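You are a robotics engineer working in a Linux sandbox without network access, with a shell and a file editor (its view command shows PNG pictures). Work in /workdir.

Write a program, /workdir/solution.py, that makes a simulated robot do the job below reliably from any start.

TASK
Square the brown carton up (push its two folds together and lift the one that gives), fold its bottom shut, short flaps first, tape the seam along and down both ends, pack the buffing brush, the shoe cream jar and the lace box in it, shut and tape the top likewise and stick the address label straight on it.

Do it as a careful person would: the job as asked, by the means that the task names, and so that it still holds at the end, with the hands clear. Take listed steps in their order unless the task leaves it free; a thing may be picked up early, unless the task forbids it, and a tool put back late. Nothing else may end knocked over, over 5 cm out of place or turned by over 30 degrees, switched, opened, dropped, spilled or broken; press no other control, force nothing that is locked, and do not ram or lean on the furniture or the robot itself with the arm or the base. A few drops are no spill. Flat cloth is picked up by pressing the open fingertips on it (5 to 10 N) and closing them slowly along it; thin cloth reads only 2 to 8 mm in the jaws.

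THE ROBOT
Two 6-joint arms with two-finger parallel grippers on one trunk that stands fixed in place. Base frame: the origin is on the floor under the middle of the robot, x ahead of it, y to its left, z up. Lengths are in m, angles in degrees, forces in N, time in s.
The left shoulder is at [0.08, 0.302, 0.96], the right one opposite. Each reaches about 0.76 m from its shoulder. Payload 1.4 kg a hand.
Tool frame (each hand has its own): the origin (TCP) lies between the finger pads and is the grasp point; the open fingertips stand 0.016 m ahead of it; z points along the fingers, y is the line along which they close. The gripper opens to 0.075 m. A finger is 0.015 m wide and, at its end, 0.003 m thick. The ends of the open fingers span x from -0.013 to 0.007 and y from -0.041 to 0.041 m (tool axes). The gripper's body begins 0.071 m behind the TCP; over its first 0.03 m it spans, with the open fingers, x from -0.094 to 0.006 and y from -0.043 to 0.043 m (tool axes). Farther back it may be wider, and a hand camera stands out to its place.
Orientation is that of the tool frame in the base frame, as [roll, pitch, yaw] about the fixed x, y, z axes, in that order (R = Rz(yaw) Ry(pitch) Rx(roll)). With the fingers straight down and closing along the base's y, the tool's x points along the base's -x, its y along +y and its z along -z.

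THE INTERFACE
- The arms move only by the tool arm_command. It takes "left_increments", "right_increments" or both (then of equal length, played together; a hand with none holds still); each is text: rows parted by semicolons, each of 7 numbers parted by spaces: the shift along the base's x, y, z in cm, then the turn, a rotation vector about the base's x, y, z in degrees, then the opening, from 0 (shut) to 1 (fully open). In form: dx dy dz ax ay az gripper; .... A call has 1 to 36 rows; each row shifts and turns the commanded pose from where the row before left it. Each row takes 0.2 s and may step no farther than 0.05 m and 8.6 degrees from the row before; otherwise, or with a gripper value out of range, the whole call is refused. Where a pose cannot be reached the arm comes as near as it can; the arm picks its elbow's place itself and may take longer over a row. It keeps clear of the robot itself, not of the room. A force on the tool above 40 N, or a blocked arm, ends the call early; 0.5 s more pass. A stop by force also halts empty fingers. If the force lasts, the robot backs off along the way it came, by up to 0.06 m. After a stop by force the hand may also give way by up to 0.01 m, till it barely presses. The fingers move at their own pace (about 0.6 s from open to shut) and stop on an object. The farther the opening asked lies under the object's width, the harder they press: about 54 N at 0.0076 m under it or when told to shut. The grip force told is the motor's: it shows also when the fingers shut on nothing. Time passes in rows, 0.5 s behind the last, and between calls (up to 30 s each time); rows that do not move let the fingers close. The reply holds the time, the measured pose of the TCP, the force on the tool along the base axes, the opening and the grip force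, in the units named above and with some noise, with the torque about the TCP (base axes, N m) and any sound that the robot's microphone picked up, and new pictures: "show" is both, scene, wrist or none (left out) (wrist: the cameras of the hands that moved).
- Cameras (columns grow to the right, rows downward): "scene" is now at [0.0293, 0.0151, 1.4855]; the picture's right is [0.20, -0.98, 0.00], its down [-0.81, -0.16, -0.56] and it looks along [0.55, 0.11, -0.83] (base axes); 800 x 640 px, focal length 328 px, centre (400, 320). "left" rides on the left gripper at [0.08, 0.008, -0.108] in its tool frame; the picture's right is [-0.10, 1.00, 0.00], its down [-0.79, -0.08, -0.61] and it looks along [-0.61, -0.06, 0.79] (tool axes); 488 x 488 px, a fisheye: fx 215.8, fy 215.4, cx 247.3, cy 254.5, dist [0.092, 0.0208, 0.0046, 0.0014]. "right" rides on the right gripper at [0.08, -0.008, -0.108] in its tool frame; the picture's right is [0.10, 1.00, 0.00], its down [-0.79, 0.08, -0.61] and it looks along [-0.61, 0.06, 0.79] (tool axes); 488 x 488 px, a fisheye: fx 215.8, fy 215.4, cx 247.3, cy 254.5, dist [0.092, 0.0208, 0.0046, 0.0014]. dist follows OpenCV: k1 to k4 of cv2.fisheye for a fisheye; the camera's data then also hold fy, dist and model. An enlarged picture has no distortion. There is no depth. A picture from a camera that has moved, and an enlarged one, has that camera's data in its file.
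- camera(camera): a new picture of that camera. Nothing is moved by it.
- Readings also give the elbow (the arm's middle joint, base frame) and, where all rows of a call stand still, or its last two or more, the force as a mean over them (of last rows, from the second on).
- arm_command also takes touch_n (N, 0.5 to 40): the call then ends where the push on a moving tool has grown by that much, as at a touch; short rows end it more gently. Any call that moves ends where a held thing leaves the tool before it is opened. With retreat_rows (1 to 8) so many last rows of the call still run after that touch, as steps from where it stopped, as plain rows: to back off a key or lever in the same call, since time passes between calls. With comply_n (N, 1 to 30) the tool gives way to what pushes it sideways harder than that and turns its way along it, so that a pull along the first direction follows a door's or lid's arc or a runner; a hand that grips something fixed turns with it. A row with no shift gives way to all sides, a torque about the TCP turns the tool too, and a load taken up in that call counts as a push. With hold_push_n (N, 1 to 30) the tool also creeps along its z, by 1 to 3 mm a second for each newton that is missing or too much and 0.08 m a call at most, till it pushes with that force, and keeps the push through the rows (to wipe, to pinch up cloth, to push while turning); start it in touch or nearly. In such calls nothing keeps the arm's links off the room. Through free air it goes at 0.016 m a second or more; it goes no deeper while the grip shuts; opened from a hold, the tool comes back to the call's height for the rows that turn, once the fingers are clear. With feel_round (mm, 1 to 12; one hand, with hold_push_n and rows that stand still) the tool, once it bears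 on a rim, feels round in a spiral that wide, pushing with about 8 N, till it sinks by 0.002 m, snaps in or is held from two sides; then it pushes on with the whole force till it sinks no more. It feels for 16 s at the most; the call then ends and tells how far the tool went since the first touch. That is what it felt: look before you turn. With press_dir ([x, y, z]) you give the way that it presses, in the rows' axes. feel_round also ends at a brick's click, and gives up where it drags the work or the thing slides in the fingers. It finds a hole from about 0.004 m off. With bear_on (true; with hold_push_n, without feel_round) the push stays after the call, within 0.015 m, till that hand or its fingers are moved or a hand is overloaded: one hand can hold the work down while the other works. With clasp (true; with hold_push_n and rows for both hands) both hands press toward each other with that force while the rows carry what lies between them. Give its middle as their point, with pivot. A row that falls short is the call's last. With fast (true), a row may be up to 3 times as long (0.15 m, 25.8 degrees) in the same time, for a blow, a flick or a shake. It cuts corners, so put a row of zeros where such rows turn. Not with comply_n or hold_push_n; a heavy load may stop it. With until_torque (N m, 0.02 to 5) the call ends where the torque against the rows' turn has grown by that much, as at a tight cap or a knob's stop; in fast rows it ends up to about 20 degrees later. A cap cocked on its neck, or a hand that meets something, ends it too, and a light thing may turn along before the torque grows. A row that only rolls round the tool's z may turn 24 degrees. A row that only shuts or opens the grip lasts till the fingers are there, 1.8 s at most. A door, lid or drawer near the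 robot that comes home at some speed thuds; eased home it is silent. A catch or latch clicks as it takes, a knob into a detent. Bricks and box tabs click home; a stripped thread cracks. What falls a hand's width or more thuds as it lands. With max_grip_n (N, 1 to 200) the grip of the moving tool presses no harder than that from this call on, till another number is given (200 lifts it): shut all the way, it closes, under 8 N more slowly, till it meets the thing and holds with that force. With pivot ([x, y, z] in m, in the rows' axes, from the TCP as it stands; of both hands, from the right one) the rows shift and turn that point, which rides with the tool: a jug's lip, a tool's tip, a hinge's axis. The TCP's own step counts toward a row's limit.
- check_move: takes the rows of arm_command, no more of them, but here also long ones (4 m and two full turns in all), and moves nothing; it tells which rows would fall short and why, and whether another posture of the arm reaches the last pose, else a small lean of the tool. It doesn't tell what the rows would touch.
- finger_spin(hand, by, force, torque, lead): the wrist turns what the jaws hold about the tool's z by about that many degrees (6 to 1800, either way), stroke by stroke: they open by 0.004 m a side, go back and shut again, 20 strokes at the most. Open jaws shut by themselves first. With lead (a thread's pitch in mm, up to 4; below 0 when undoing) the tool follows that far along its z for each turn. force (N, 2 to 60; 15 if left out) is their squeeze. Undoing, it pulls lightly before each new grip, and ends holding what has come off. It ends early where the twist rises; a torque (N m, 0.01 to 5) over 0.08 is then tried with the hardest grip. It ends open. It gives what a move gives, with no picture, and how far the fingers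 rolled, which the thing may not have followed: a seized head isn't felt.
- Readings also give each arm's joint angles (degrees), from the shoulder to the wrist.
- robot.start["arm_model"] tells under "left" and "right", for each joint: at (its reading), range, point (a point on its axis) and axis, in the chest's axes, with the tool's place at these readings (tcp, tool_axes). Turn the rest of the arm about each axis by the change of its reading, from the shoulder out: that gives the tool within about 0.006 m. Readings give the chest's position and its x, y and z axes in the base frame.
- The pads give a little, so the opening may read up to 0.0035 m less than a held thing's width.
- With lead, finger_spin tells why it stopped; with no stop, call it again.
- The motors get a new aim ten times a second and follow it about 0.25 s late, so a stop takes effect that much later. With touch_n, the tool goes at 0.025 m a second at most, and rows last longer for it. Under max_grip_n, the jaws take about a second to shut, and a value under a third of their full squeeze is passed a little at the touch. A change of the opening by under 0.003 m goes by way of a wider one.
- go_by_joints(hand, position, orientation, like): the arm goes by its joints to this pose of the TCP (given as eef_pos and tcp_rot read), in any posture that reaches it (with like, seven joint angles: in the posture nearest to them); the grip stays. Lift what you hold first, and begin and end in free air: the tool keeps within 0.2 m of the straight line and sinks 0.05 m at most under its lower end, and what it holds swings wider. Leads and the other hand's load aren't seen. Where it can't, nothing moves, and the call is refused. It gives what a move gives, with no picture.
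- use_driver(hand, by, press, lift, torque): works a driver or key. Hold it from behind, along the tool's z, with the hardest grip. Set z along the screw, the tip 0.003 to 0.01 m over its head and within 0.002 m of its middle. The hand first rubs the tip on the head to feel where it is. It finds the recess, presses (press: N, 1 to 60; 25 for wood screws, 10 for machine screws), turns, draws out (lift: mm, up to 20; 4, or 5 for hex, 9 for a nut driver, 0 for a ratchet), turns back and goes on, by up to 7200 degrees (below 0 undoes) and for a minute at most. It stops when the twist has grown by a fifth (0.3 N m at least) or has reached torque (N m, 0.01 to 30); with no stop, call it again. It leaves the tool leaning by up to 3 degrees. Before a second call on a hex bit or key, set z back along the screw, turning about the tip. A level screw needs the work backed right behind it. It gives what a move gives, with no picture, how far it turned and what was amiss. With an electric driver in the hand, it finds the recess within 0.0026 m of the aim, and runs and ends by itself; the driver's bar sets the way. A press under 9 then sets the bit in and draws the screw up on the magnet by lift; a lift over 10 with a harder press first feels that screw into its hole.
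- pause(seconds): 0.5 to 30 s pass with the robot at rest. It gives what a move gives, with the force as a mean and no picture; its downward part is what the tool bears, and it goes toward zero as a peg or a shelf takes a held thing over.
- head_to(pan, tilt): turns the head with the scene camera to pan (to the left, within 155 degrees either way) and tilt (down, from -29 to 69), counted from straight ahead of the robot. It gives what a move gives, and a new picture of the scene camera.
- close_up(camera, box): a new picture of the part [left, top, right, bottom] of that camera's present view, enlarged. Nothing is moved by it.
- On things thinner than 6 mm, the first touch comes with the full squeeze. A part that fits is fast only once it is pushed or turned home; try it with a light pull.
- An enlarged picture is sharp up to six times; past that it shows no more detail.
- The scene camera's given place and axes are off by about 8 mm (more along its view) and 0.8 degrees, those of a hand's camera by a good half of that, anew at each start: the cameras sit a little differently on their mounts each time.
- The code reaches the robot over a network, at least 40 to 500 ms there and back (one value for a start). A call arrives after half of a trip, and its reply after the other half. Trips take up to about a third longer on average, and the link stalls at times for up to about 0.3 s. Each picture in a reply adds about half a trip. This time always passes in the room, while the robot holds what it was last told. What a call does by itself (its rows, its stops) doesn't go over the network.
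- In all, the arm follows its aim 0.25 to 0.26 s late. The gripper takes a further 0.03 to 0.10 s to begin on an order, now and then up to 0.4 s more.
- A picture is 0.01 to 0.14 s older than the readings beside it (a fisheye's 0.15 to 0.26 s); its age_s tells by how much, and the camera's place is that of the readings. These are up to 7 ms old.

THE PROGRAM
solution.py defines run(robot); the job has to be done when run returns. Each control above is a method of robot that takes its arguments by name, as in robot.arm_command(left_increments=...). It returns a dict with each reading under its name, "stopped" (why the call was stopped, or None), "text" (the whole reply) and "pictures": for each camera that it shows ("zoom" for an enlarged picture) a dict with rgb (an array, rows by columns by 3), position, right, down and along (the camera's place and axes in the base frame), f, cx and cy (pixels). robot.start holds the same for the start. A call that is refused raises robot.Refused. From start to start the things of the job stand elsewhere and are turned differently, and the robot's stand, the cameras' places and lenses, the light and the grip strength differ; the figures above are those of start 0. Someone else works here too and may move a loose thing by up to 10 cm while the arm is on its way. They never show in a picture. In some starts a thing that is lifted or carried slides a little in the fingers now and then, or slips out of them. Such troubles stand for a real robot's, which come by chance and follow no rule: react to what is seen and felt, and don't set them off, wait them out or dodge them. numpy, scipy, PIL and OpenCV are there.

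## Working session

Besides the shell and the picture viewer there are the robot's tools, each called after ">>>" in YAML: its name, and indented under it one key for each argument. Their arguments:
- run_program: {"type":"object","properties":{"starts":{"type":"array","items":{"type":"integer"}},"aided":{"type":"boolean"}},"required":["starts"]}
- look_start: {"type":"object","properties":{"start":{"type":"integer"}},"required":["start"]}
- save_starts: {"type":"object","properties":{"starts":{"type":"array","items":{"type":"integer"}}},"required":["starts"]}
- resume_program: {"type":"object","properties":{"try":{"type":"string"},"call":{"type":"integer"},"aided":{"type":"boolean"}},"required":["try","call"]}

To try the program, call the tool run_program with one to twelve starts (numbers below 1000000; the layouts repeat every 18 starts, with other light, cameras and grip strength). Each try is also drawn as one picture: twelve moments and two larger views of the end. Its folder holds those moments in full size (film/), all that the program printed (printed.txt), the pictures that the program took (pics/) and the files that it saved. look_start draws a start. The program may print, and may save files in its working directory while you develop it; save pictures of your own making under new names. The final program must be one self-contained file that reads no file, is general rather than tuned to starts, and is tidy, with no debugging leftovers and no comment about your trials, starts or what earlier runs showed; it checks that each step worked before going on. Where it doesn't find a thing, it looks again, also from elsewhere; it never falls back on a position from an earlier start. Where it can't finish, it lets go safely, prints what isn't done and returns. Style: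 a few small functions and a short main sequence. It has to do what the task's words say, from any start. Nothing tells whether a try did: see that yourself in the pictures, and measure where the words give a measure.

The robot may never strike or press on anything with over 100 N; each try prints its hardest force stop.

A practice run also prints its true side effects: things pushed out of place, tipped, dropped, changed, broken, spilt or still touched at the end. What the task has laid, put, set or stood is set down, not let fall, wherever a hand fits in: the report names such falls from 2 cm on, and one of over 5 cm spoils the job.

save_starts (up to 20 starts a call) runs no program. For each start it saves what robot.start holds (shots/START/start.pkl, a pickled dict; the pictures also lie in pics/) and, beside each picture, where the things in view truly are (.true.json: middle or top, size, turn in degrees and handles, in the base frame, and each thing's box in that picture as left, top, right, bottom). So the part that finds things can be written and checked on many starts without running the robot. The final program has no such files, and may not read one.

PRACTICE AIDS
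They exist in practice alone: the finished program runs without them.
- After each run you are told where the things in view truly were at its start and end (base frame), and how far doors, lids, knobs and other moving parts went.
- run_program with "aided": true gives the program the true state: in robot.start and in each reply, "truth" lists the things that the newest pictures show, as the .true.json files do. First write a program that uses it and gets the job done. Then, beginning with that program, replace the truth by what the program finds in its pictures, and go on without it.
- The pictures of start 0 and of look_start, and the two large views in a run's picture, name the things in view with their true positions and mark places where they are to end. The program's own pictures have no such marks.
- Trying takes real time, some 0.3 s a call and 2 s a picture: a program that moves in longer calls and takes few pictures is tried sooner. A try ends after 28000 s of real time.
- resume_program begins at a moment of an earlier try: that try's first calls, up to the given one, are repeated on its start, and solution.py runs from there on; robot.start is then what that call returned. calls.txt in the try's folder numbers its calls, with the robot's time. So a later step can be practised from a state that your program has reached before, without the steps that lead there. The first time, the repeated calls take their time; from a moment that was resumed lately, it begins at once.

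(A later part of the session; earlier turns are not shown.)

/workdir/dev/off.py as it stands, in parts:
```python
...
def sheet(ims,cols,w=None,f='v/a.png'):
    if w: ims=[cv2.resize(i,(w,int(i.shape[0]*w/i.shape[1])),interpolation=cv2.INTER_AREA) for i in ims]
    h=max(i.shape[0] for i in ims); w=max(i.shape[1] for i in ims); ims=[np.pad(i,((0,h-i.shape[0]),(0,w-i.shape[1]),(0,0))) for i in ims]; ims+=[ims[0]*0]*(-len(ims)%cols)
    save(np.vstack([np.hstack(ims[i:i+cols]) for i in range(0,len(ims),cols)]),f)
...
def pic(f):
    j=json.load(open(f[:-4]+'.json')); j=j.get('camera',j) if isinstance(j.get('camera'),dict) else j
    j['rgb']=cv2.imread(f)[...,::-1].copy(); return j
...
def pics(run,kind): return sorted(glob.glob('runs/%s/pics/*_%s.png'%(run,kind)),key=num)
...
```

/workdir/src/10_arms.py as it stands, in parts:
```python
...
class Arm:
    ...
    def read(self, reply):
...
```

```bash
cd /workdir; for s in 3; do echo "#### $s"; awk '/== 11 /{f=1} f{print} /FAILED/{if(f)exit}' runs/074_start$s/log.txt | cut -c1-170; done
```

```text
#### 3
[226 t403] == 11 fold the long flaps of the bottom and tape it real 493
[227 t403]   carton (394 -36 2) [ 0. -2. 85. 85.] 0.92 0.005 spill 0.00 true (397 -38 3) z866 tilt 90 Kw:93 lb:87 lw:87 rb:95 rw:87
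[228 t406]       . fold_long_flaps:1393 r 348 -329 997 lag 2 -1 3 g0
[229 t408]       . take_long_flap:1371 l 316 29 972 lag -1 -1 2 g34
[230 t408]       . take_long_flap:1372 l 314 28 972 lag 0 1 3 g34
[231 t409]       . take_long_flap:1373 l 314 28 972 lag 0 1 3 g3
[232 t412]       . fold_long_flaps:1395 l 344 -111 972 lag 4 -0 2 g3
[233 t413]       . fold_long_flaps:1396 l 346 -110 972 lag 2 -1 2 g3
[234 t417]       . crease_long_flap:1380 l 374 -88 961 lag 2 4 -1 g3
[235 t418]       . crease_long_flap:1381 l 362 -98 969 lag 1 1 2 g3
[236 t419]       . crease_long_flap:1382 l 363 -98 969 lag 0 2 1 g30
[237 t421]       . crease_long_flap:1383 l 349 -58 1009 lag -2 2 2 g30
[238 t421]   carton (448 -110 44) [18.  2. 85. 85.] 0.67 0.018 spill 0.00 true (453 -111 43) z866 tilt 90 Kw:92 fb:17 lb:87 lw:88 rb:91 rw:88
[239 t423]       . take_long_flap:1371 l 455 -8 976 lag 1 0 -1 g35
[240 t424]       . take_long_flap:1372 l 459 -9 975 lag -3 1 -1 g35
[241 t425]       . take_long_flap:1373 l 459 -10 976 lag -3 2 -1 g3
[242 t427]       . fold_long_flaps:1414 r 450 -223 972 lag -2 2 4 g0
[243 t428]       . fold_long_flaps:1415 r 448 -221 979 lag -0 -0 -2 g0
[244 t431]       . fold_long_flaps:1416 l 459 -10 975 lag -3 2 -1 g3 | r 491 -179 924 lag -1 -1 -4 g0
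[245 t434]       . crease_long_flap:1380 l 432 -37 964 lag -4 2 -4 g3
[246 t436]       . crease_long_flap:1381 l 444 -25 971 lag -4 2 -1 g3
[247 t437]       . crease_long_flap:1382 l 443 -26 972 lag -3 3 -2 g30
[248 t438]       . crease_long_flap:1383 l 402 -7 1010 lag -1 3 2 g30
[249 t438]   carton (447 -114 47) [90. 18. 85. 85.] 0.79 0.011 spill 0.00 true (452 -114 45) z866 tilt 90 Kb:18 Kw:92 fb:90 lb:91 lw:88 rb:91 rw:88
[250 t441]       . fold_long_flaps:1421 l 467 -31 977 lag -1 3 2 g33
[251 t441]       . fold_long_flaps:1422 l 465 -30 980 lag 1 2 -1 g33
[252 t444]       . fold_long_flaps:1423 l 430 -68 928 lag -5 -4 -7 g33
[253 t445]       . fold_long_flaps:1424 l 419 -80 929 lag -5 -4 -8 g33
[254 t449]       . fold_long_flaps:1426 r 348 -328 999 lag 2 -2 1 g75
[255 t449]   carton (448 -114 46) [90. 90. 90. 90.] 0.73 0.014 spill 0.00 true (450 -117 45) z866 tilt 90 Kb:90 Kw:92 fb:90 lb:92 lw:88 rb:91 rw:88
[256 t454]       . hover:950 r 482 -433 864 lag -0 -2 -2 g48
[257 t454]       . hover:951 r 481 -432 830 lag 1 -2 -3 g48
[258 t455]       . look_down:938 r 479 -433 825 lag 2 -1 2 g48
[260 t456]   locate tape gun wrist (489 -486 -105) 0.98 0.00 true (494 -485 -105) z769 tilt 0
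[261 t458]       . take:966 r 483 -437 764 lag 1 1 3 g48
[262 t459]       . take:967 r 483 -435 767 lag 1 -1 0 g48
[263 t460]       . take:968 r 483 -436 767 lag 1 -1 0 g22
[265 t463]       . take:974 r 479 -433 852 lag 5 -4 10 g22
[265 t463]   picked tape gun gap 0.0218
[266 t463]   carton (447 -114 46) [90. 90. 90. 90.] 0.73 0.014 spill 0.00 true (450 -117 45) z866 tilt 90 Kb:90 Kw:92 fb:90 ft:2 lb:92 lw:88 rb:91
[267 t467]       . tape:1507 r 470 -302 1063 lag 0 2 7 g22
[268 t469]       . tape:1510 r 558 -226 876 lag 3 -0 1 g22
[269 t470]       . tape:1511 r 560 -225 876 lag 1 -1 1 g22
[270 t471]       . tape:1511 r 560 -226 876 lag 1 -1 0 g22
[271 t471]   gun roller in gun 8 0 -3 now 3 -159 -48
[271 t471]     true roller -1 -166 -39
[272 t472]       . round_edge:1496 r 547 -214 857 lag 1 0 9 g22
[273 t473]       . round_edge:1497 r 550 -214 868 lag -2 -0 -1 g22
[274 t474]       . roll:1467 r 536 -202 864 lag 1 -0 3 g22
[274 t474]     roll -126 -50 e88 N0.0 at -0 -125 -53 steer [-0.4  0.   0.5] rips 0 
[275 t475]       . roll:1467 r 538 -203 865 lag -1 1 1 g22
[275 t475]     roll -126 -50 e88 N1.5 at 1 -127 -51 steer [-0.7 -0.   0.8] rips 0 
[276 t476]       . roll:1467 r 540 -204 865 lag -3 2 2 g22
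[276 t476]     roll -126 -50 e88 N2.5 at 1 -129 -52 steer [-1.1 -0.   1.2] rips 0 
[277 t476]       . roll:1467 r 535 -206 864 lag 1 4 2 g22
[277 t476]     roll -126 -50 e88 N3.5 at -3 -127 -52 steer [-0.7 -0.   1.1] rips 0 
[277 t476]   landed 8 -3 -3
[278 t478]       . roll:1467 r 537 -207 873 lag -0 5 4 g22
[279 t478]       . roll:1467 r 537 -207 876 lag -1 4 1 g22
[279 t478]     roll -126 -39 e88 N4.5 at -3 -129 -41 steer [-0.1  0.   1.2] rips 1 
[280 t479]       . roll:1467 r 538 -207 886 lag -1 4 2 g22
[280 t479]     roll -126 -28 e88 N4.5 at -2 -129 -30 steer [ 0.1 -0.   1.2] rips 1 
[281 t480]       . roll:1467 r 539 -206 897 lag -3 3 2 g22
[281 t480]     roll -126 -18 e88 N4.5 at -0 -130 -19 steer [0.  0.  1.4] rips 2 RIP
[282 t481]       . roll:1467 r 532 -193 919 lag 5 -10 -10 g22
[283 t482]       . roll:1467 r 502 -167 920 lag 35 -35 -11 g22
[283 t482] FAILED ('the roller has left its way',) [('seal', 1545), ('tape', 1515), ('run', 1492), ('roll', 1477)]
```

```bash
cd /workdir; for s in 10; do echo "#### $s"; awk '/== 11 /{f=1} f{print} /FAILED/{if(f)exit}' runs/074_start$s/log.txt | grep -v '\. roll:' | cut -c1-150 | tail -85; done
```

```text
#### 10
[224 t447]   carton (451 -116 45) [20. -0. 85. 85.] 0.68 0.009 spill 0.05 true (454 -109 43) z866 tilt 90 Kw:92 fb:17 lb:86 lw:88 rb:91 rw:88
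[225 t449]       . take_long_flap:1371 l 460 -19 978 lag -3 5 -4 g35
[226 t450]       . take_long_flap:1372 l 457 -14 975 lag 0 0 -0 g35
[227 t452]       . take_long_flap:1373 l 456 -13 973 lag 0 -1 1 g3
[228 t454]       . fold_long_flaps:1414 r 455 -225 974 lag -2 -2 2 g0
[229 t455]       . fold_long_flaps:1415 r 452 -227 974 lag 1 -0 3 g0
[230 t458]       . fold_long_flaps:1416 l 456 -13 973 lag 0 -1 1 g3 | r 499 -184 923 lag -5 -2 -2 g0
[231 t462]       . crease_long_flap:1380 l 428 -41 960 lag 1 0 -0 g3
[232 t463]       . crease_long_flap:1381 l 443 -29 970 lag -1 -0 1 g3
[233 t464]       . crease_long_flap:1382 l 442 -30 970 lag -0 1 1 g30
[234 t466]       . crease_long_flap:1383 l 403 -15 1010 lag -1 4 2 g30
[235 t466]   carton (458 -130 48) [90. 18. 85. 85.] 0.78 0.009 spill 0.01 true (464 -123 46) z866 tilt 90 Kb:18 Kw:92 fb:90 lb:90 lw:88 rb:91 rw:88
[236 t469]       . fold_long_flaps:1421 l 474 -44 978 lag 1 2 1 g33
[237 t470]       . fold_long_flaps:1422 l 476 -45 978 lag -1 2 0 g33
[238 t473]       . fold_long_flaps:1423 l 439 -85 924 lag -3 -2 -3 g33
[239 t474]       . fold_long_flaps:1424 l 427 -98 924 lag -3 -1 -4 g33
[240 t478]       . fold_long_flaps:1426 r 350 -330 999 lag 0 0 1 g75
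[241 t478]   carton (458 -129 46) [90. 90. 90. 90.] 0.71 0.009 spill 0.01 true (463 -125 46) z866 tilt 90 Kb:90 Kw:92 fb:90 lb:91 lw:88 rb:91 rw:88
[242 t483]       . hover:950 r 481 -432 863 lag -3 -1 -1 g48
[243 t484]       . hover:951 r 479 -433 828 lag -2 -1 -1 g48
[244 t485]       . look_down:938 r 477 -434 826 lag 1 0 1 g48
[246 t486]   locate tape gun wrist (485 -487 -104) 0.96 0.00 true (496 -482 -104) z769 tilt 0
[247 t488]       . take:966 r 478 -438 767 lag 1 0 0 g48
[248 t489]       . take:967 r 479 -438 766 lag -0 1 1 g48
[249 t490]       . take:968 r 479 -438 766 lag -0 1 1 g22
[251 t493]       . take:974 r 474 -436 852 lag 5 -1 10 g22
[251 t493]   picked tape gun gap 0.0218
[252 t493]   carton (459 -129 46) [90. 90. 90. 90.] 0.71 0.008 spill 0.01 true (463 -125 46) z866 tilt 90 Kb:90 Kw:91 fb:90 lb:91 lw:89 rb:91 rw:89
[253 t498]       . tape:1507 r 468 -301 1065 lag 2 1 5 g22
[254 t501]       . tape:1510 r 565 -236 873 lag 10 -3 4 g22
[255 t502]       . tape:1511 r 575 -239 875 lag 0 0 1 g22
[256 t502]   gun roller in gun -6 0 -11 now 10 -160 -35
[256 t502]     true roller 2 -163 -35
[257 t504]       . round_edge:1496 r 562 -227 862 lag 0 0 4 g22
[258 t505]       . round_edge:1497 r 563 -227 863 lag -1 0 3 g22
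[259 t506]     roll -126 -50 e88 N0.0 at 2 -134 -48 steer [-0.2 -0.   0. ] rips 0 
[260 t507]     roll -126 -50 e88 N1.5 at 2 -136 -48 steer [-0.4 -0.   0. ] rips 0 
[261 t508]     roll -126 -50 e88 N2.5 at 2 -134 -46 steer [-0.4 -0.   0. ] rips 0 
[262 t509]     roll -126 -50 e88 N3.5 at 2 -132 -46 steer [-0.4  0.   0. ] rips 0 
[262 t509]   landed -7 -12 -10
[263 t510]     roll -126 -39 e88 N4.5 at 2 -129 -40 steer [-0.9 -0.   0.4] rips 0 
[264 t511]     roll -126 -28 e88 N4.5 at -1 -130 -31 steer [-1.1 -0.   0.7] rips 0 
[265 t513]     roll -126 -18 e88 N4.5 at -0 -130 -17 steer [-1.  -0.   0.6] rips 0 
[266 t514]     roll -126 -7 e88 N4.5 at -0 -130 -8 steer [-1.1  0.   0.8] rips 0 
[267 t516]       . round_edge:1496 r 534 -198 938 lag -1 -1 -0 g22
[268 t517]       . round_edge:1497 r 533 -198 938 lag 0 -1 -0 g22
[269 t518]     roll -102 16 e88 N0.0 at 1 -101 16 steer [-0.1  0.   0. ] rips 0 
[270 t519]     roll -102 16 e88 N1.5 at 1 -102 16 steer [-0.3  0.   0. ] rips 0 
[271 t520]     roll -102 16 e88 N2.5 at 1 -102 16 steer [-0.5  0.   0. ] rips 0 
[272 t521]     roll -102 16 e88 N3.5 at 1 -102 16 steer [-0.8  0.   0. ] rips 0 
[272 t521]   landed -7 -12 -10
[274 t523]     roll -92 16 e88 N6.0 at 0 -99 17 steer [-0.7  0.5  0. ] rips 0 
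[276 t526]     roll -81 16 e88 N6.0 at -1 -90 17 steer [-0.1  1.1  0. ] rips 0 
[277 t527]     roll -71 16 e88 N6.0 at -1 -72 18 steer [0.  1.1 0. ] rips 0 
[278 t528]     roll -61 16 e88 N6.0 at -0 -59 18 steer [0.1 1.1 0. ] rips 0 
[279 t529]     roll -50 16 e88 N6.0 at -1 -49 18 steer [0.3 1.1 0. ] rips 0 
[280 t530]     roll -40 16 e88 N6.0 at 1 -39 18 steer [0.1 1.  0. ] rips 0 
[281 t532]       . tape:1520 l 437 -94 923 lag -12 -5 -3 g33
[282 t535]       . tape:1521 l 480 -23 964 lag -1 2 2 g0
[283 t536]     roll -30 16 e86 N6.0 at 1 -28 19 steer [-0.1  0.9  0. ] rips 0 
[284 t537]     roll -20 16 e84 N6.0 at 0 -20 18 steer [-0.1  0.9  0. ] rips 0 
[285 t538]     roll -10 16 e82 N6.0 at -1 -8 18 steer [0.1 0.8 0. ] rips 0 
[286 t540]     roll 1 16 e77 N6.0 at -1 5 17 steer [0.5 0.6 0. ] rips 0 
[287 t541]     roll 11 16 e72 N6.0 at -1 13 16 steer [0.9 0.5 0. ] rips 0 
[288 t542]     roll 22 16 e67 N6.0 at -1 24 16 steer [1.4 0.2 0. ] rips 0 
[289 t543]     roll 32 16 e62 N6.0 at -1 36 14 steer [ 1.5 -0.   0. ] rips 0 
[290 t544]     roll 43 16 e56 N6.0 at -1 45 14 steer [ 1.5 -0.   0. ] rips 0 
[292 t546]     roll 53 16 e51 N6.0 at -2 59 12 steer [ 1.5 -0.   0. ] rips 0 
[294 t549]     roll 64 16 e46 N6.0 at -3 70 11 steer [ 1.5 -0.   0. ] rips 0 
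[296 t551]     roll 74 16 e41 N6.0 at -2 81 11 steer [ 1.5 -0.   0. ] rips 0 
[298 t553]     roll 85 16 e36 N6.0 at -2 91 10 steer [ 1.5 -0.   0. ] rips 0 
[299 t556]       . tape:1525 l 486 -80 927 lag -4 5 -6 g0
[301 t558]     roll 95 16 e36 N4.5 at -2 101 11 steer [ 1.5 -0.   0. ] rips 0 
[303 t560]     roll 105 16 e36 N4.5 at -2 123 -0 steer [ 1.5 -0.   0. ] rips 0 
[304 t563]       . round_edge:1496 r 360 -40 908 lag 4 0 0 g22
[305 t564]       . round_edge:1497 r 364 -40 907 lag 1 1 1 g22
[306 t565]       . tape:1528 l 487 -80 927 lag -4 5 -6 g0
[307 t566]     roll 126 -8 e36 N0.0 at -0 126 -10 steer [-0.3  0.   0. ] rips 0 
[308 t567]     roll 126 -8 e36 N1.5 at 0 128 -10 steer [-0.7  0.   0. ] rips 0 
[309 t568]     roll 126 -8 e36 N2.5 at 1 128 -9 steer [-1.3 -0.   0. ] rips 0 
[310 t569]     roll 126 -8 e36 N3.5 at -5 119 -4 steer [ 1.2  0.  -1.5] rips 0 
[310 t569]   landed -8 -13 -10
[312 t571]     roll 126 -17 e36 N4.5 at 4 118 -2 steer [ 1.5 -0.  -1.5] rips 0 
[314 t573]     roll 126 -27 e36 N4.5 at 8 115 -1 steer [ 1.5 -0.  -1.5] rips 0 
[316 t576] FAILED ('the roller has left its way',) [('seal', 1545), ('tape', 1530), ('run', 1492), ('roll', 1477)]
```

```bash
cd /workdir; ls runs/074_start10/pics | tail -20; ls runs/074_start10; cat dev/mont.py; cat dev/gun.py | head -80
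```

```text
287_right.json
287_right.png
293_zoom.json
293_zoom.png
298_zoom.json
298_zoom.png
361_scene.json
361_scene.png
374_zoom.json
374_zoom.png
375_zoom.json
375_zoom.png
376_scene.json
376_scene.png
383_zoom.json
383_zoom.png
384_zoom.json
384_zoom.png
385_scene.json
385_scene.png
calls.txt
film
film.png
log.txt
pics
printed.txt
solution.py
state01.pkl
state02.pkl
state03.pkl
state04.pkl
state05.pkl
state06.pkl
state07.pkl
state08.pkl
state09.pkl
state10.pkl
state11.pkl
import sys,glob,re
from PIL import Image,ImageDraw
# mont.py RUN pattern cols width [from] [to]; scene pictures are cropped to the work area
run=sorted(glob.glob('/workdir/runs/%s*'%sys.argv[1]))[-1] if sys.argv[1]!='-' else sorted(glob.glob('/workdir/runs/*'),key=lambda s:int(s.split('/')[-1].split('_')[0]))[-1]
fs=sorted((f for f in glob.glob(run+'/pics/*.png') if re.search(sys.argv[2],f.split('/')[-1])),key=lambda f:int(f.split('/')[-1].split('_')[0]))
cols=int(sys.argv[3]);w=int(sys.argv[4])
a=int(sys.argv[5]) if len(sys.argv)>5 else 0; b=int(sys.argv[6]) if len(sys.argv)>6 else None
fs=fs[a:b]
ims=[Image.open(f).convert('RGB') for f in fs]; ims=[i.crop((200,130,600,450)) if 'scene' in f else i for i,f in zip(ims,fs)]
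ims=[i.resize((w,i.height*w//i.width),Image.LANCZOS) for i in ims]
h=max(i.height for i in ims)
M=Image.new('RGB',(cols*w,h*((len(ims)+cols-1)//cols)))
for i,(im,f) in enumerate(zip(ims,fs)):
    ImageDraw.Draw(im).text((3,3),f.split('/')[-1][:-4],fill=(255,255,0)); M.paste(im,((i%cols)*w,(i//cols)*h))
M.save('/workdir/v/m.png'); print(run,len(fs),M.size)
ROLLER=A(0.1415,-0.0505,0.003); GRIP=A(-0.047,-0.018,-0.002); GUN_COM=A(0.02,0,0)
def gun_pose(b):
    t=b.truth['red tape gun']; print('gun',t['centre'],t['yaw'],t['tilt']); return A(t['centre']),rot(Z,t['yaw'])
def grip_frame(flip,tilt):
    g=np.radians(tilt); return frame(A(np.sin(g),0,-np.cos(g)),X*flip)
def gun_R(u,h):
    h=np.radians(h); gx=-(np.cos(h)*u+np.sin(h)*Z); gz=np.cross(Z,u); return np.column_stack([gx,np.cross(gz,gx),gz])
def take_gun(b,flip,tilt,weight=3):
    b.cam(); c,G=gun_pose(b); K=grip_frame(flip,tilt); p=c+G@GRIP; R=b.R
    print('margin',margin('right',p,G@K),margin('right',p+Z*0.07,G@K))
    b.go(right=[to(p+Z*0.07,G@K,0.8,at=(0,0,0)),to(p+Z*0.04)],w=70); b.settle('right',n=1); b.go(right=to(p),v=0.06); b.settle('right',n=1); b.rep('at',['right'])
    b.go(right=to(grip=0)); print('gap',R.gap,b.r['right_grip_force'],b.robot.pause(seconds=0.6)['right_ft_force'])
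    R.load=(weight,K.T@(GUN_COM-GRIP)); return p,G,K
def lay_gun(b,p,G,K):
    b.go(right=[to(p+Z*0.04,G@K,at=(0,0,0)),to(p+Z*0.015)],v=0.1); b.settle('right',n=1); b.rep('over',['right']); b.cam(); gun_pose(b)
    b.R.load=None; b.go(right=to(p),v=0.04); b.rep('laid',['right']); b.go(right=to(grip=0.8)); b.go(right=to(p+Z*0.08),v=0.1)
```

```bash
cd /workdir; cat dev/ta.py | cut -c1-220; cat dev/off.py | cut -c1-220
```

```text
def fetch_gun(b,u):
    travel(b,'right',A(0.42,-0.43,0.93),DOWN,0.8)
    p,G,K=take_gun(b,1,10,4); b.go(right=to(p+Z*0.08),v=0.05)
    b.go(right=[to(A(0.42,-0.40,0.90),rot(Z,-140)@K),to(A(0.47,-0.30,1.07),gun_R(u,90)@K)]); b.R.use(K.T@(ROLLER-GRIP)); return K
LOG=[]
def gun_truth(b,K,fix=False):
    b.cam(); t=b.truth['red tape gun']; G=b.R.Rm@K.T; mine=b.R.tcp-G@GRIP; hd=A(t['handles'][0])-t['centre']
    LOG.append((b.R.joints.tolist(),b.R.push.tolist(),b.R.at.tolist(),t))
    w=np.cross(unit(G@A(-0.097,-0.018,0)),unit(hd)); roller=A(t['centre'])+Rot.from_rotvec(w).as_matrix()@G@ROLLER
    if fix: b.R.use(b.R.Rm.T@(roller-b.R.tcp))
    return roller
def stiffness(a): J=jac(a.hand,a.q,a.point())[:3]; return np.linalg.inv(J@np.diag(1/STIFF)@J.T)
def felt(a):
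    J=jac(a.hand,a.q,a.point())[:3]; tau=np.radians(a.q-a.qm)*STIFF; W=1/np.sqrt(STIFF)
    return a.push+np.linalg.lstsq(J.T*W[:,None],tau*W,rcond=None)[0]
def tape(b,c,yaw):
    F=rot(Z,yaw); u=F@Y; K=fetch_gun(b,u); R=b.R; state=dict(T=0.,side=0.)
    def at(l,h,e,push=0): return to(c+u*l+Z*h,gun_R(u,e)@K,push=push)
    def show(tag,zoom=True):
        b.carton(tag)
        if zoom: b.zoom('scene',R.now(),75,b.last)
    def step(l,h,e,way,N,tries=2):
        w=np.radians(way); t=np.cos(w)*u+np.sin(w)*Z; n=np.cos(w)*Z-np.sin(w)*u
        for _ in range(tries):
            b.go(right=at(l,h,e,t*state['T']+F@X*state['side']-n*N),v=0.04); err=R.lag(); k=stiffness(R)@(err-n*(n@err))
            state['T']=np.clip(state['T']+0.5*k@t,0,2); state['side']=np.clip(state['side']+0.5*k@F@X,-3,3)
            if np.linalg.norm(err-n*(n@err))<0.005: break
        print('   l %4.0f h %3.0f at'%(l*1e3,h*1e3),(F.T@(R.now()-c)*1e3).round(),'T %.1f side %.1f'%(state['T'],state['side']),'felt',(F.T@felt(R)).round(1))
        if np.linalg.norm(R.lag())>0.022: show('lost'); raise SystemExit
    b.go(right=[at(-0.175,0.03,88),at(-0.16,-0.04,88)]); b.settle('right'); gun_truth(b,K,True); b.go(right=at(-0.145,-0.045,88)); b.settle('right'); print('moved',stand_pose(b),c,yaw)
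    def true(): print('      true',(F.T@(gun_truth(b,K)-c)*1e3).round(),(F.T@(stand_pose(b,'  ')[0]-c)*1e3).round())
    for N in(0,1,1.5,2,2.5,3,3.5,4): print('N',N); step(-0.1256,-0.05,88,90,N,1)
    true()
    for h in np.arange(-0.045,-0.004,0.005): step(-0.1256,h,88,90,4,1)
    true()
    step(-0.1256,0.004,88,90,0,1); state.update(T=0,side=0); step(-0.122,0.018,88,45,0,1); step(-0.102,0.019,88,0,0,2)
    for N in(1,1.5,2,2.5,3,3.5,4): print('N',N); step(-0.102,0.016,88,0,N,1)
    true()
    for l in(-0.096,-0.09,-0.084,-0.078,-0.072,-0.066,-0.06,-0.04): step(l,0.016,88,0,6,1)
    true()
    b.go(to(push=0),v=0.05); T=F@aim(-133,26); spot=c+F@A(0.055,0.02,0.004)
    b.go([to(b.L.p+Z*0.02+u*0.03),to(spot+Z*0.02-T[:,2]*0.06,T,0,at=TIP)],w=60)
    for l,e in((-0.01,82),(0.02,70),(0.05,55),(0.075,43),(0.085,36)): step(l,0.016,e,0,6)
    b.go([to(spot+Z*0.012),to(spot),to(push=-Z*12)],v=0.06); b.rep('hold'); true()
    for l in(0.09,0.095,0.1,0.105): step(l,0.016,36,0,4,1)
    step(0.108,0.016,36,0,0,1); step(0.12,0.017,36,-30,0,1); step(0.13,0.004,36,-60,0,2); step(0.128,-0.008,36,-90,0,2)
    for N in(1,1.5,2,2.5,3,3.5,4,4.5): print('N',N); step(0.1256,-0.008,36,-90,N,1)
    true()
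    for h in np.arange(-0.013,-0.056,-0.005): step(0.1256,h,36,-90,4.5,1)
    true(); show('down'); step(0.1256,-0.05,36,-90,0,1)
    b.go([to(push=0),to(spot+Z*0.03-T[:,2]*0.08),to(A(0.42,0.25,0.97),aim(-40,60))],w=60)
    for e in(42,48,54,60,66): step(0.1256,-0.05,e,-90,0,1)
    for l,h in((0.14,-0.04),(0.16,-0.02),(0.17,0),(0.17,0.03)): step(l,h,60,-90,0,1)
    b.go(right=at(0.17,0.06,62),v=0.08); b.go(right=[at(0,0.08,80),at(-0.2,0.08,88)]); b.carton('away'); b.zoom('scene',c,75,b.last)
    return K
import os,glob,pickle,json,sys,time; os.chdir('/workdir')
for f in sorted(glob.glob('src/*.py')): exec(compile(open(f).read(),f,'exec'))
np.set_printoptions(precision=4,suppress=True,linewidth=200)
def save(im,f='v/a.png'): cv2.imwrite(f,np.ascontiguousarray(im[...,::-1]))
def sheet(ims,cols,w=None,f='v/a.png'):
    if w: ims=[cv2.resize(i,(w,int(i.shape[0]*w/i.shape[1])),interpolation=cv2.INTER_AREA) for i in ims]
    h=max(i.shape[0] for i in ims); w=max(i.shape[1] for i in ims); ims=[np.pad(i,((0,h-i.shape[0]),(0,w-i.shape[1]),(0,0))) for i in ims]; ims+=[ims[0]*0]*(-len(ims)%cols)
    save(np.vstack([np.hstack(ims[i:i+cols]) for i in range(0,len(ims),cols)]),f)
def survey_of(d):
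    S=pickle.load(open(d+'/survey.pkl','rb')); return [View(*v) for v in S['views']],S['truth']
def true_flat(T):
    w=T['back wall']; a=-vec(*w['axis'][:2],0); l=np.cross(Z,a); return vec(*w['pivot'][:2],TABLE)+l*0.185,bearing(a)
RUNS=sorted(glob.glob('runs/070_*'),key=lambda s:int(s.split('start')[1]))
LAY=pickle.load(open('dev/layouts.pkl','rb'))
def layout(d): return LAY[int(d.split('start')[1])%18]
def start_truth(d):
    T=dict(survey_of(d)[1]); T.update({k:t for k,t in layout(d).items() if isinstance(t,dict)})
    n=int(d.split('start')[1])%18
    T.setdefault('red tape gun',dict(centre=[0.548,-0.384,0.769],yaw=12) if n==6 else dict(centre=[0.439,-0.327,0.769],yaw=10)); return T
def pic(f):
    j=json.load(open(f[:-4]+'.json')); j=j.get('camera',j) if isinstance(j.get('camera'),dict) else j
    j['rgb']=cv2.imread(f)[...,::-1].copy(); return j
def fake_job(n):
    L=LAY[n]; job=Job.__new__(Job); job.held={}; job.homes={}; job.carton=None; job.turns=0; job.lean=-88; job.folds=[0]*4
    def P(k,turn=0,period=180):
        t=L[k]; return Place(*t['centre'][:2],wrap(t['yaw']+turn,period))
    job.places={JAR:P('shoe cream jar',0,10),BRUSH:P('buffing brush'),LACES:P('lace box'),FLAT:Place(*L['flat'][0],L['flat'][1])}
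    job.places[GUN]=P('red tape gun',0,360) if 'red tape gun' in L else Place(0.548,-0.384,12)
    if 'label feeder' in L: f=P('label feeder',90); job.places[LABEL]=Place(*f.at(-0.026)[:2],f.yaw)
    else:
        d=[d for d in RUNS if int(d.split('start')[1])==n]; t=d and survey_of(d[0])[1].get('address label'); job.places[LABEL]=Place(*t['centre'][:2],wrap(t['yaw']+90,180)) if t else Place(0.63,0.27,0)
    job.front,_,job.right_edge,job.left_edge=L['table']
    if n==12: job.front,job.right_edge,job.left_edge=0.19,-0.6,0.6
    if job.left_edge<0.5: job.left_edge=0.55
    plan(job); return job
def num(f): return int(f.split('/')[-1].split('_')[0])
def pics(run,kind): return sorted(glob.glob('runs/%s/pics/*_%s.png'%(run,kind)),key=num)
def state(run): return pickle.load(open(sorted(glob.glob('runs/%s/state*.pkl'%run))[-1],'rb'))
def scene_sight(run,f):
    st=state(run); return Sight(View(pic(f)).mounted(st['mounts']['scene']),st['job']['blue'])
def draw(S,parts,col=(0,255,0),im=None):
    im=S.view.rgb.copy() if im is None else im
    for p in parts: cv2.polylines(im,[cv2.convexHull(np.int32(S.view.project(p)))],True,col,1)
    return im
```

```bash
cd /workdir; cat > /tmp/a.py <<'E'
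exec(open('/workdir/dev/off.py').read())
ims=[]
for r in ('074_start3','074_start10','074_start14','074_start6','074_start7'):
    L=open('runs/%s/calls.txt'%r).read().split('\n')
    print(r,[f.split('/')[-1] for f in pics(r,'zoom')[-12:]], [f.split('/')[-1] for f in pics(r,'scene')[-4:]])
E
python3 /tmp/a.py; grep -n "gun roller\|true roller\|landed" runs/074_start*/log.txt runs/072_start10/log.txt | cut -c1-140
```

```text
074_start3 ['231_zoom.png', '237_zoom.png', '242_zoom.png', '253_zoom.png', '263_zoom.png', '275_zoom.png', '286_zoom.png', '293_zoom.png', '304_zoom.png', '310_zoom.png', '336_zoom.png', '348_zoom.png'] ['006_scene.png', '323_scene.png', '341_scene.png', '353_scene.png']
074_start10 ['232_zoom.png', '243_zoom.png', '253_zoom.png', '264_zoom.png', '275_zoom.png', '282_zoom.png', '293_zoom.png', '298_zoom.png', '374_zoom.png', '375_zoom.png', '383_zoom.png', '384_zoom.png'] ['006_scene.png', '361_scene.png', '376_scene.png', '385_scene.png']
074_start14 ['260_zoom.png', '266_zoom.png', '271_zoom.png', '282_zoom.png', '292_zoom.png', '303_zoom.png', '315_zoom.png', '322_zoom.png', '333_zoom.png', '338_zoom.png', '352_zoom.png', '365_zoom.png'] ['006_scene.png', '339_scene.png', '358_scene.png', '370_scene.png']
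074_start6 ['266_zoom.png', '277_zoom.png', '289_zoom.png', '300_zoom.png', '311_zoom.png', '323_zoom.png', '335_zoom.png', '346_zoom.png', '353_zoom.png', '364_zoom.png', '369_zoom.png', '427_zoom.png'] ['282_scene.png', '316_scene.png', '414_scene.png', '432_scene.png']
074_start7 ['323_zoom.png', '329_zoom.png', '339_zoom.png', '349_zoom.png', '360_zoom.png', '372_zoom.png', '383_zoom.png', '395_zoom.png', '401_zoom.png', '413_zoom.png', '418_zoom.png', '451_zoom.png'] ['300_scene.png', '365_scene.png', '438_scene.png', '456_scene.png']
runs/074_start10/log.txt:206:[256 t502]   gun roller in gun -6 0 -11 now 10 -160 -35
runs/074_start10/log.txt:207:[256 t502]     true roller 2 -163 -35
runs/074_start10/log.txt:218:[262 t509]   landed -7 -12 -10
runs/074_start10/log.txt:237:[272 t521]   landed -7 -12 -10
runs/074_start10/log.txt:300:[310 t569]   landed -8 -13 -10
runs/074_start3/log.txt:221:[271 t471]   gun roller in gun 8 0 -3 now 3 -159 -48
runs/074_start3/log.txt:222:[271 t471]     true roller -1 -166 -39
runs/074_start3/log.txt:233:[277 t476]   landed 8 -3 -3
runs/074_start6/log.txt:280:[329 t554]   gun roller in gun -4 0 -10 now 8 -157 -41
runs/074_start6/log.txt:281:[329 t554]     true roller -5 -160 -42
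runs/074_start6/log.txt:292:[335 t560]   landed -5 -12 -10
runs/074_start6/log.txt:311:[345 t570]   landed -5 -12 -10
runs/074_start7/log.txt:325:[370 t720]   gun roller in gun -11 -0 -5 now 6 -162 -29
runs/074_start7/log.txt:326:[370 t720]     true roller -2 -155 -36
runs/074_start7/log.txt:337:[376 t729]   landed -11 -6 -5
runs/074_start7/log.txt:356:[386 t743]   landed -15 -5 -5
runs/072_start10/log.txt:205:[259 t499]   gun roller in gun -5 0 -10 now 11 -159 -38
runs/072_start10/log.txt:206:[259 t499]     true roller 9 -164 -40
runs/072_start10/log.txt:217:[265 t506]   landed -5 0 -10
runs/072_start10/log.txt:236:[275 t518]   landed -5 0 -10
```

```bash
cd /workdir; cat > /tmp/a.py <<'E'
exec(open('/workdir/dev/off.py').read())
fs=['074_start3/pics/310_zoom.png','074_start10/pics/298_zoom.png','074_start14/pics/338_zoom.png','074_start6/pics/369_zoom.png','074_start7/pics/418_zoom.png']
ims=[pic('runs/'+f)['rgb'] for f in fs]
ims+=[cv2.resize(pic('runs/'+f)['rgb'][130:450,200:600],(800,640)) for f in ['074_start3/pics/323_scene.png','074_start10/pics/361_scene.png','074_start6/pics/414_scene.png','074_start7/pics/438_scene.png']]
sheet(ims,3,560)
E
python3 /tmp/a.py
```

```text
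(no output)
```

View /workdir/v/a.png

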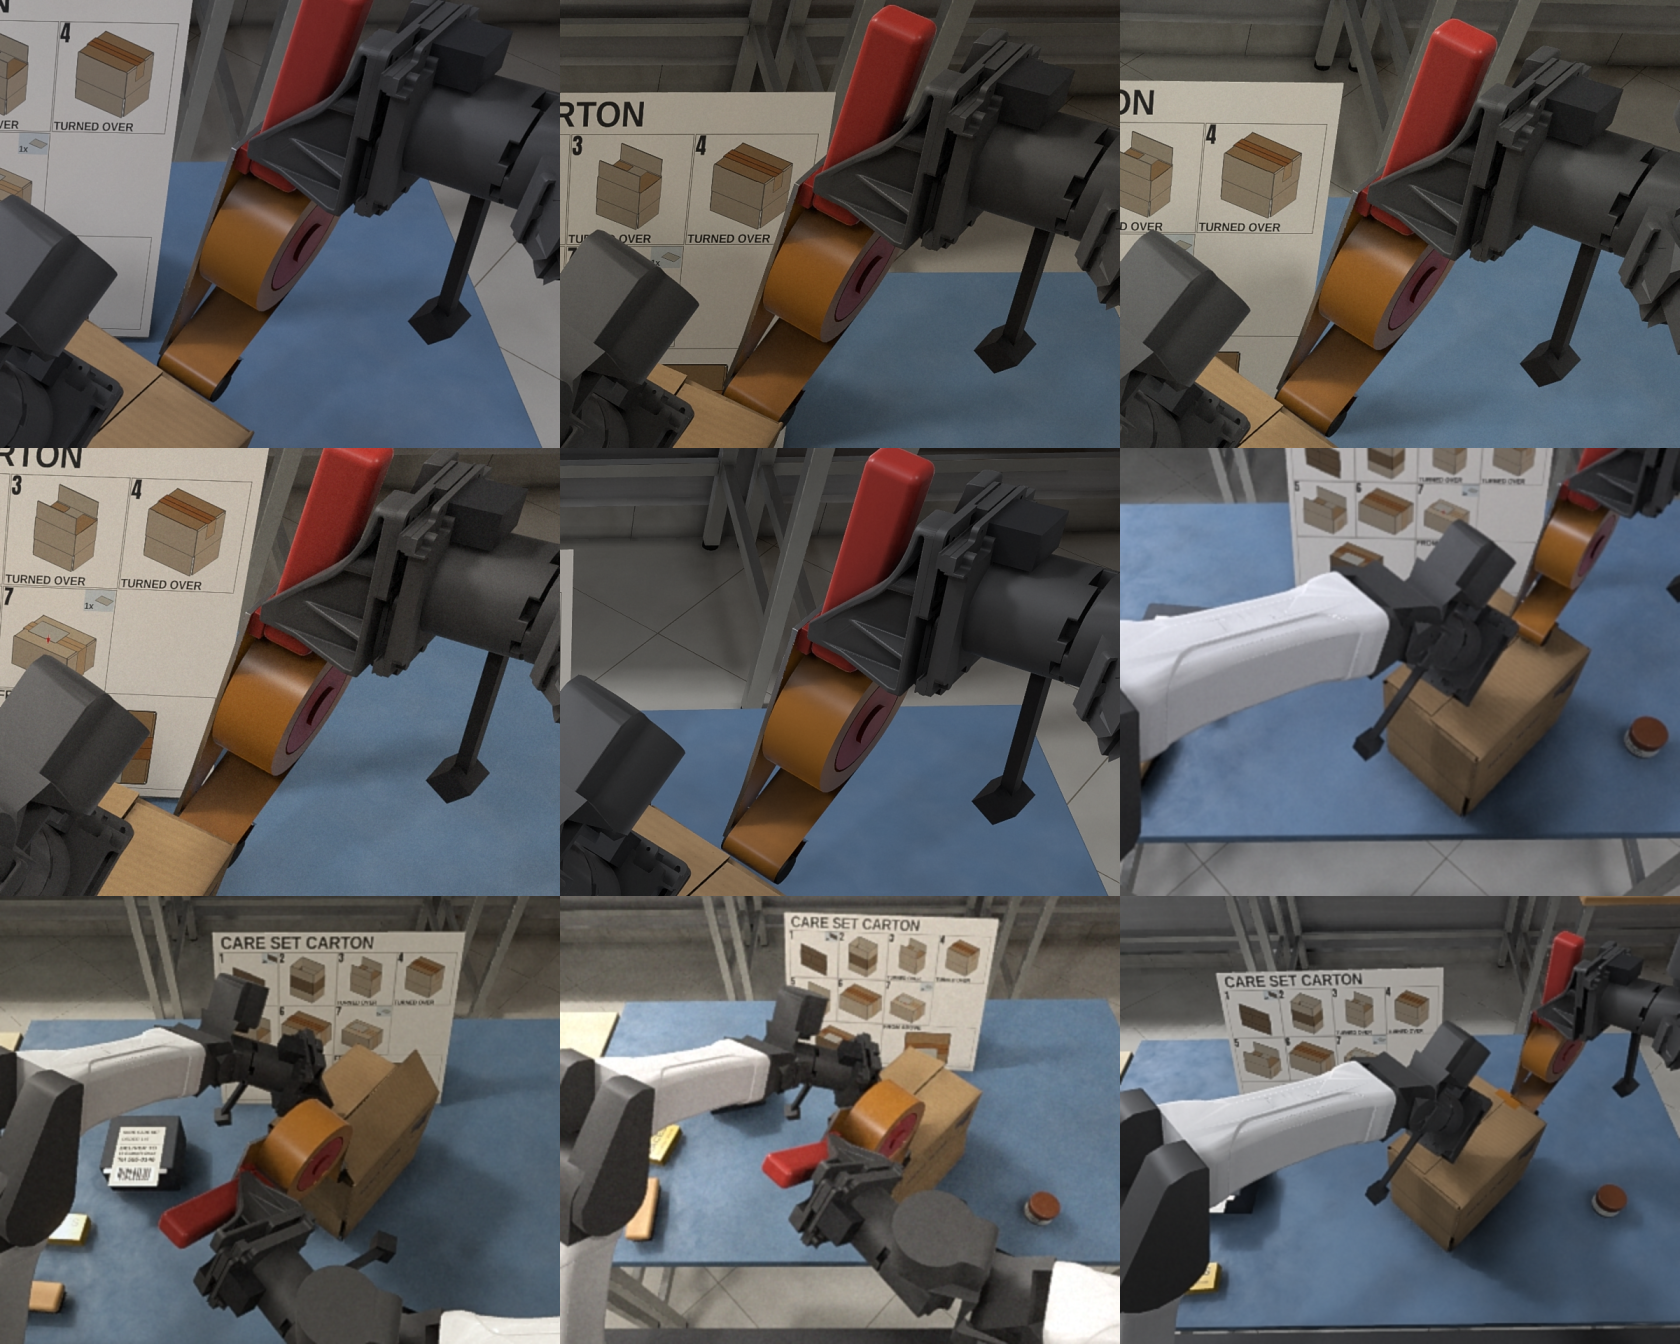

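```bash
cd /workdir; for r in 074_start10 072_start10 074_start6 074_start7; do echo "### $r"; awk '/picked tape gun/{n++} n>=2&&/gun roller/{f=1} f{print; c++} c>24{exit}' runs/$r/log.txt | cut -c1-130; done; awk '/true roller/{f=1} f{print}' runs/074_start7/log.txt | sed -n 24,42p | cut -c1-130
```

```text
### 074_start10
[256 t502]   gun roller in gun -6 0 -11 now 10 -160 -35
[256 t502]     true roller 2 -163 -35
[257 t504]       . round_edge:1496 r 562 -227 862 lag 0 0 4 g22
[258 t505]       . round_edge:1497 r 563 -227 863 lag -1 0 3 g22
[259 t506]       . roll:1467 r 558 -220 868 lag -8 4 -2 g22
[259 t506]     roll -126 -50 e88 N0.0 at 2 -134 -48 steer [-0.2 -0.   0. ] rips 0 
[260 t507]       . roll:1467 r 559 -221 869 lag -9 6 -2 g22
[260 t507]     roll -126 -50 e88 N1.5 at 2 -136 -48 steer [-0.4 -0.   0. ] rips 0 
[261 t508]       . roll:1467 r 558 -220 871 lag -8 4 -4 g22
[261 t508]     roll -126 -50 e88 N2.5 at 2 -134 -46 steer [-0.4 -0.   0. ] rips 0 
[262 t509]       . roll:1467 r 556 -218 871 lag -6 2 -4 g22
[262 t509]     roll -126 -50 e88 N3.5 at 2 -132 -46 steer [-0.4  0.   0. ] rips 0 
[262 t509]   landed -7 -12 -10
[263 t510]       . roll:1467 r 554 -216 876 lag -4 1 1 g22
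[263 t510]     roll -126 -39 e88 N4.5 at 2 -129 -40 steer [-0.9 -0.   0.4] rips 0 
[264 t511]       . roll:1467 r 553 -219 885 lag -3 3 3 g22
[264 t511]     roll -126 -28 e88 N4.5 at -1 -130 -31 steer [-1.1 -0.   0.7] rips 0 
[265 t513]       . roll:1467 r 553 -218 899 lag -3 3 -0 g22
[265 t513]     roll -126 -18 e88 N4.5 at -0 -130 -17 steer [-1.  -0.   0.6] rips 0 
[266 t514]       . roll:1467 r 553 -218 908 lag -3 3 1 g22
[266 t514]     roll -126 -7 e88 N4.5 at -0 -130 -8 steer [-1.1  0.   0.8] rips 0 
[267 t516]       . round_edge:1496 r 534 -198 938 lag -1 -1 -0 g22
[268 t517]       . round_edge:1497 r 533 -198 938 lag 0 -1 -0 g22
[269 t518]       . roll:1467 r 533 -198 932 lag 0 -1 0 g22
[269 t518]     roll -102 16 e88 N0.0 at 1 -101 16 steer [-0.1  0.   0. ] rips 0 
### 072_start10
[259 t499]   gun roller in gun -5 0 -10 now 11 -159 -38
[259 t499]     true roller 9 -164 -40
[260 t501]       . round_edge:1454 r 554 -215 861 lag -2 -1 5 g22
[261 t502]       . round_edge:1455 r 550 -214 864 lag 2 -1 3 g22
[262 t503]       . roll:1425 r 540 -203 864 lag -0 -1 2 g22
[262 t503]     roll -126 -50 e88 N0.0 at 1 -125 -52 steer [-0.4 -0.   0.4] rips 0 
[263 t504]       . roll:1425 r 539 -202 865 lag 0 -2 2 g22
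[263 t504]     roll -126 -50 e88 N1.5 at 2 -124 -52 steer [-1.  -0.   0.9] rips 0 
[264 t505]       . roll:1425 r 541 -203 865 lag -1 -1 1 g22
[264 t505]     roll -126 -50 e88 N2.5 at 1 -126 -51 steer [-1.5 -0.   1.4] rips 0 
[265 t506]       . roll:1425 r 542 -204 866 lag -2 0 0 g22
[265 t506]     roll -126 -50 e88 N3.5 at 1 -127 -50 steer [-1.5 -0.   1.5] rips 0 
[265 t506]   landed -5 0 -10
[266 t507]       . roll:1425 r 542 -206 879 lag -3 2 -1 g22
[266 t507]     roll -126 -39 e88 N4.5 at 1 -129 -38 steer [-1.5 -0.   1.4] rips 1 RIP
[267 t508]       . roll:1425 r 542 -206 888 lag -3 2 0 g22
[267 t508]     roll -126 -28 e88 N4.5 at 1 -129 -29 steer [-1.5 -0.   1.5] rips 2 RIP
[268 t510]       . roll:1425 r 542 -206 899 lag -2 2 -0 g22
[268 t510]     roll -126 -18 e88 N4.5 at -0 -129 -18 steer [-1.5  0.   1.5] rips 2 
[269 t511]       . roll:1425 r 541 -207 910 lag -2 3 -0 g22
[269 t511]     roll -126 -7 e88 N4.5 at -1 -129 -7 steer [-1.3  0.   1.4] rips 3 RIP
[270 t513]       . round_edge:1454 r 524 -186 938 lag -1 -1 -0 g22
[271 t514]       . round_edge:1455 r 523 -188 937 lag 0 0 0 g22
[272 t515]       . roll:1425 r 524 -188 933 lag -1 0 -1 g22
[272 t515]     roll -102 16 e88 N0.0 at 1 -103 17 steer [-0.1  0.   0. ] rips 3 
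### 074_start6
[329 t554]   gun roller in gun -4 0 -10 now 8 -157 -41
[329 t554]     true roller -5 -160 -42
[330 t556]       . round_edge:1496 r 564 -225 860 lag 0 1 7 g22
[331 t557]       . round_edge:1497 r 562 -224 862 lag 2 -0 4 g22
[332 t558]       . roll:1467 r 563 -222 869 lag -11 9 -3 g22
[332 t558]     roll -126 -50 e88 N0.0 at 1 -140 -47 steer [0.2 0.  0. ] rips 0 
[333 t559]       . roll:1467 r 566 -223 869 lag -14 10 -2 g22
[333 t559]     roll -126 -50 e88 N1.5 at 2 -142 -48 steer [0. 0. 0.] rips 0 
[334 t559]       . roll:1467 r 564 -222 873 lag -12 9 -6 g22
[334 t559]     roll -126 -50 e88 N2.5 at 2 -140 -44 steer [ 0.4 -0.   0. ] rips 0 
[335 t560]       . roll:1467 r 563 -219 872 lag -11 5 -5 g22
[335 t560]     roll -126 -50 e88 N3.5 at 4 -137 -45 steer [ 0.3 -0.   0. ] rips 0 
[335 t560]   landed -5 -12 -10
[336 t561]       . roll:1467 r 562 -217 880 lag -10 4 -2 g22
[336 t561]     roll -126 -39 e88 N4.5 at 4 -135 -37 steer [-0.3  0.   0.1] rips 0 
[337 t562]       . roll:1467 r 561 -218 886 lag -9 5 2 g22
[337 t562]     roll -126 -28 e88 N4.5 at 3 -136 -31 steer [-1.1 -0.   0.7] rips 0 
[338 t563]       . roll:1467 r 560 -221 897 lag -8 7 2 g22
[338 t563]     roll -126 -18 e88 N4.5 at -0 -136 -20 steer [-1.3  0.   0.9] rips 0 
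[339 t564]       . roll:1467 r 559 -221 909 lag -7 8 1 g22
[339 t564]     roll -126 -7 e88 N4.5 at -1 -137 -8 steer [-1.1 -0.   0.9] rips 0 
[340 t566]       . round_edge:1496 r 533 -197 935 lag 1 0 3 g22
[341 t567]       . round_edge:1497 r 532 -198 934 lag 2 1 3 g22
[342 t568]       . roll:1467 r 539 -198 936 lag -4 1 -4 g22
[342 t568]     roll -102 16 e88 N0.0 at 2 -106 20 steer [-0.4  0.1  0. ] rips 0 
### 074_start7
[370 t720]   gun roller in gun -11 -0 -5 now 6 -162 -29
[370 t720]     true roller -2 -155 -36
[371 t723]       . round_edge:1496 r 555 -211 861 lag 2 1 5 g22
[372 t724]       . round_edge:1497 r 557 -211 865 lag -0 -0 1 g22
[373 t725]       . roll:1467 r 546 -200 865 lag -1 1 2 g22
[373 t725]     roll -126 -50 e88 N0.0 at -0 -127 -52 steer [-0.2 -0.   0.2] rips 0 
[374 t726]       . roll:1467 r 547 -201 865 lag -2 1 2 g22
[374 t726]     roll -126 -50 e88 N1.5 at 0 -128 -52 steer [-0.5 -0.   0.6] rips 0 
[375 t728]       . roll:1467 r 545 -202 865 lag -0 2 1 g22
[375 t728]     roll -126 -50 e88 N2.5 at -2 -127 -51 steer [-0.2 -0.   0.5] rips 0 
[376 t729]       . roll:1467 r 547 -203 866 lag -1 3 1 g22
[376 t729]     roll -126 -50 e88 N3.5 at -2 -129 -51 steer [-0.   0.   0.4] rips 0 
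[376 t729]   landed -11 -6 -5
[377 t730]       . roll:1467 r 546 -201 876 lag -1 2 2 g22
[377 t730]     roll -126 -39 e88 N4.5 at -1 -128 -41 steer [-0.1  0.   0.6] rips 1 RIP
[378 t732]       . roll:1467 r 546 -201 886 lag -1 2 2 g22
[378 t732]     roll -126 -28 e88 N4.5 at -1 -128 -31 steer [-0.2  0.   0.8] rips 1 
[379 t733]       . roll:1467 r 546 -201 898 lag -1 2 0 g22
[379 t733]     roll -126 -18 e88 N4.5 at -1 -128 -18 steer [-0.1  0.   0.8] rips 2 RIP
[380 t734]       . roll:1467 r 547 -200 910 lag -2 1 -1 g22
[380 t734]     roll -126 -7 e88 N4.5 at 1 -128 -6 steer [-0.1 -0.   0.8] rips 3 RIP
[381 t737]       . round_edge:1496 r 533 -182 938 lag -4 -0 -0 g22
[382 t738]       . round_edge:1497 r 529 -183 938 lag -0 0 -0 g22
[383 t739]       . roll:1467 r 534 -183 937 lag -6 0 -4 g22
[383 t739]     roll -102 16 e88 N0.0 at 4 -106 20 steer [-0.8  0.1  0. ] rips 3 
[383 t739]     roll -102 16 e88 N0.0 at 4 -106 20 steer [-0.8  0.1  0. ] rips 3 
[384 t740]       . roll:1467 r 538 -186 935 lag -9 3 -2 g22
[384 t740]     roll -102 16 e88 N1.5 at 4 -111 18 steer [-1.5  0.4  0. ] rips 4 RIP
[385 t742]       . roll:1467 r 535 -195 928 lag -6 13 4 g22
[385 t742]     roll -102 16 e88 N2.5 at -5 -116 12 steer [-0.4  0.9  0. ] rips 4 
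[386 t743]       . roll:1467 r 537 -196 930 lag -9 13 2 g22
[386 t743]     roll -102 16 e88 N3.5 at -3 -118 14 steer [0.4 1.5 0. ] rips 4 
[386 t743]   landed -15 -5 -5
[387 t744]       . roll:1467 r 531 -206 907 lag -10 31 26 g22
[388 t745]       . roll:1467 r 531 -205 906 lag -9 30 27 g22
[388 t745] FAILED ('the roller has left its way',) [('seal', 1545), ('tape', 1518), ('run', 1492), ('roll', 1477)]
[388 t745]  l 430 -79 930 lag -5 -2 -10 | r 531 -205 906 lag -9 30 27
[389 t745] true (449 -108 45) z866 tilt 90 Kb:90 Kw:92 fb:90 lb:90 lw:88 rb:90 rw:88
[390 t747]       . back_off:1652 l 420 -67 939 lag -0 -3 1 g33
[391 t749]   >> ['heard: snap']
[391 t749]       . back_off:1653 l 400 -53 989 lag 1 -1 3 g33
[392 t750]       . back_off:1652 r 536 -195 1068 lag -1 2 1 g22
[393 t752]       . back_off:1653 r 513 -224 1102 lag -5 2 -3 g22
[394 t756]       . set_back:1659 r 490 -436 869 lag -4 0 -7 g22
```

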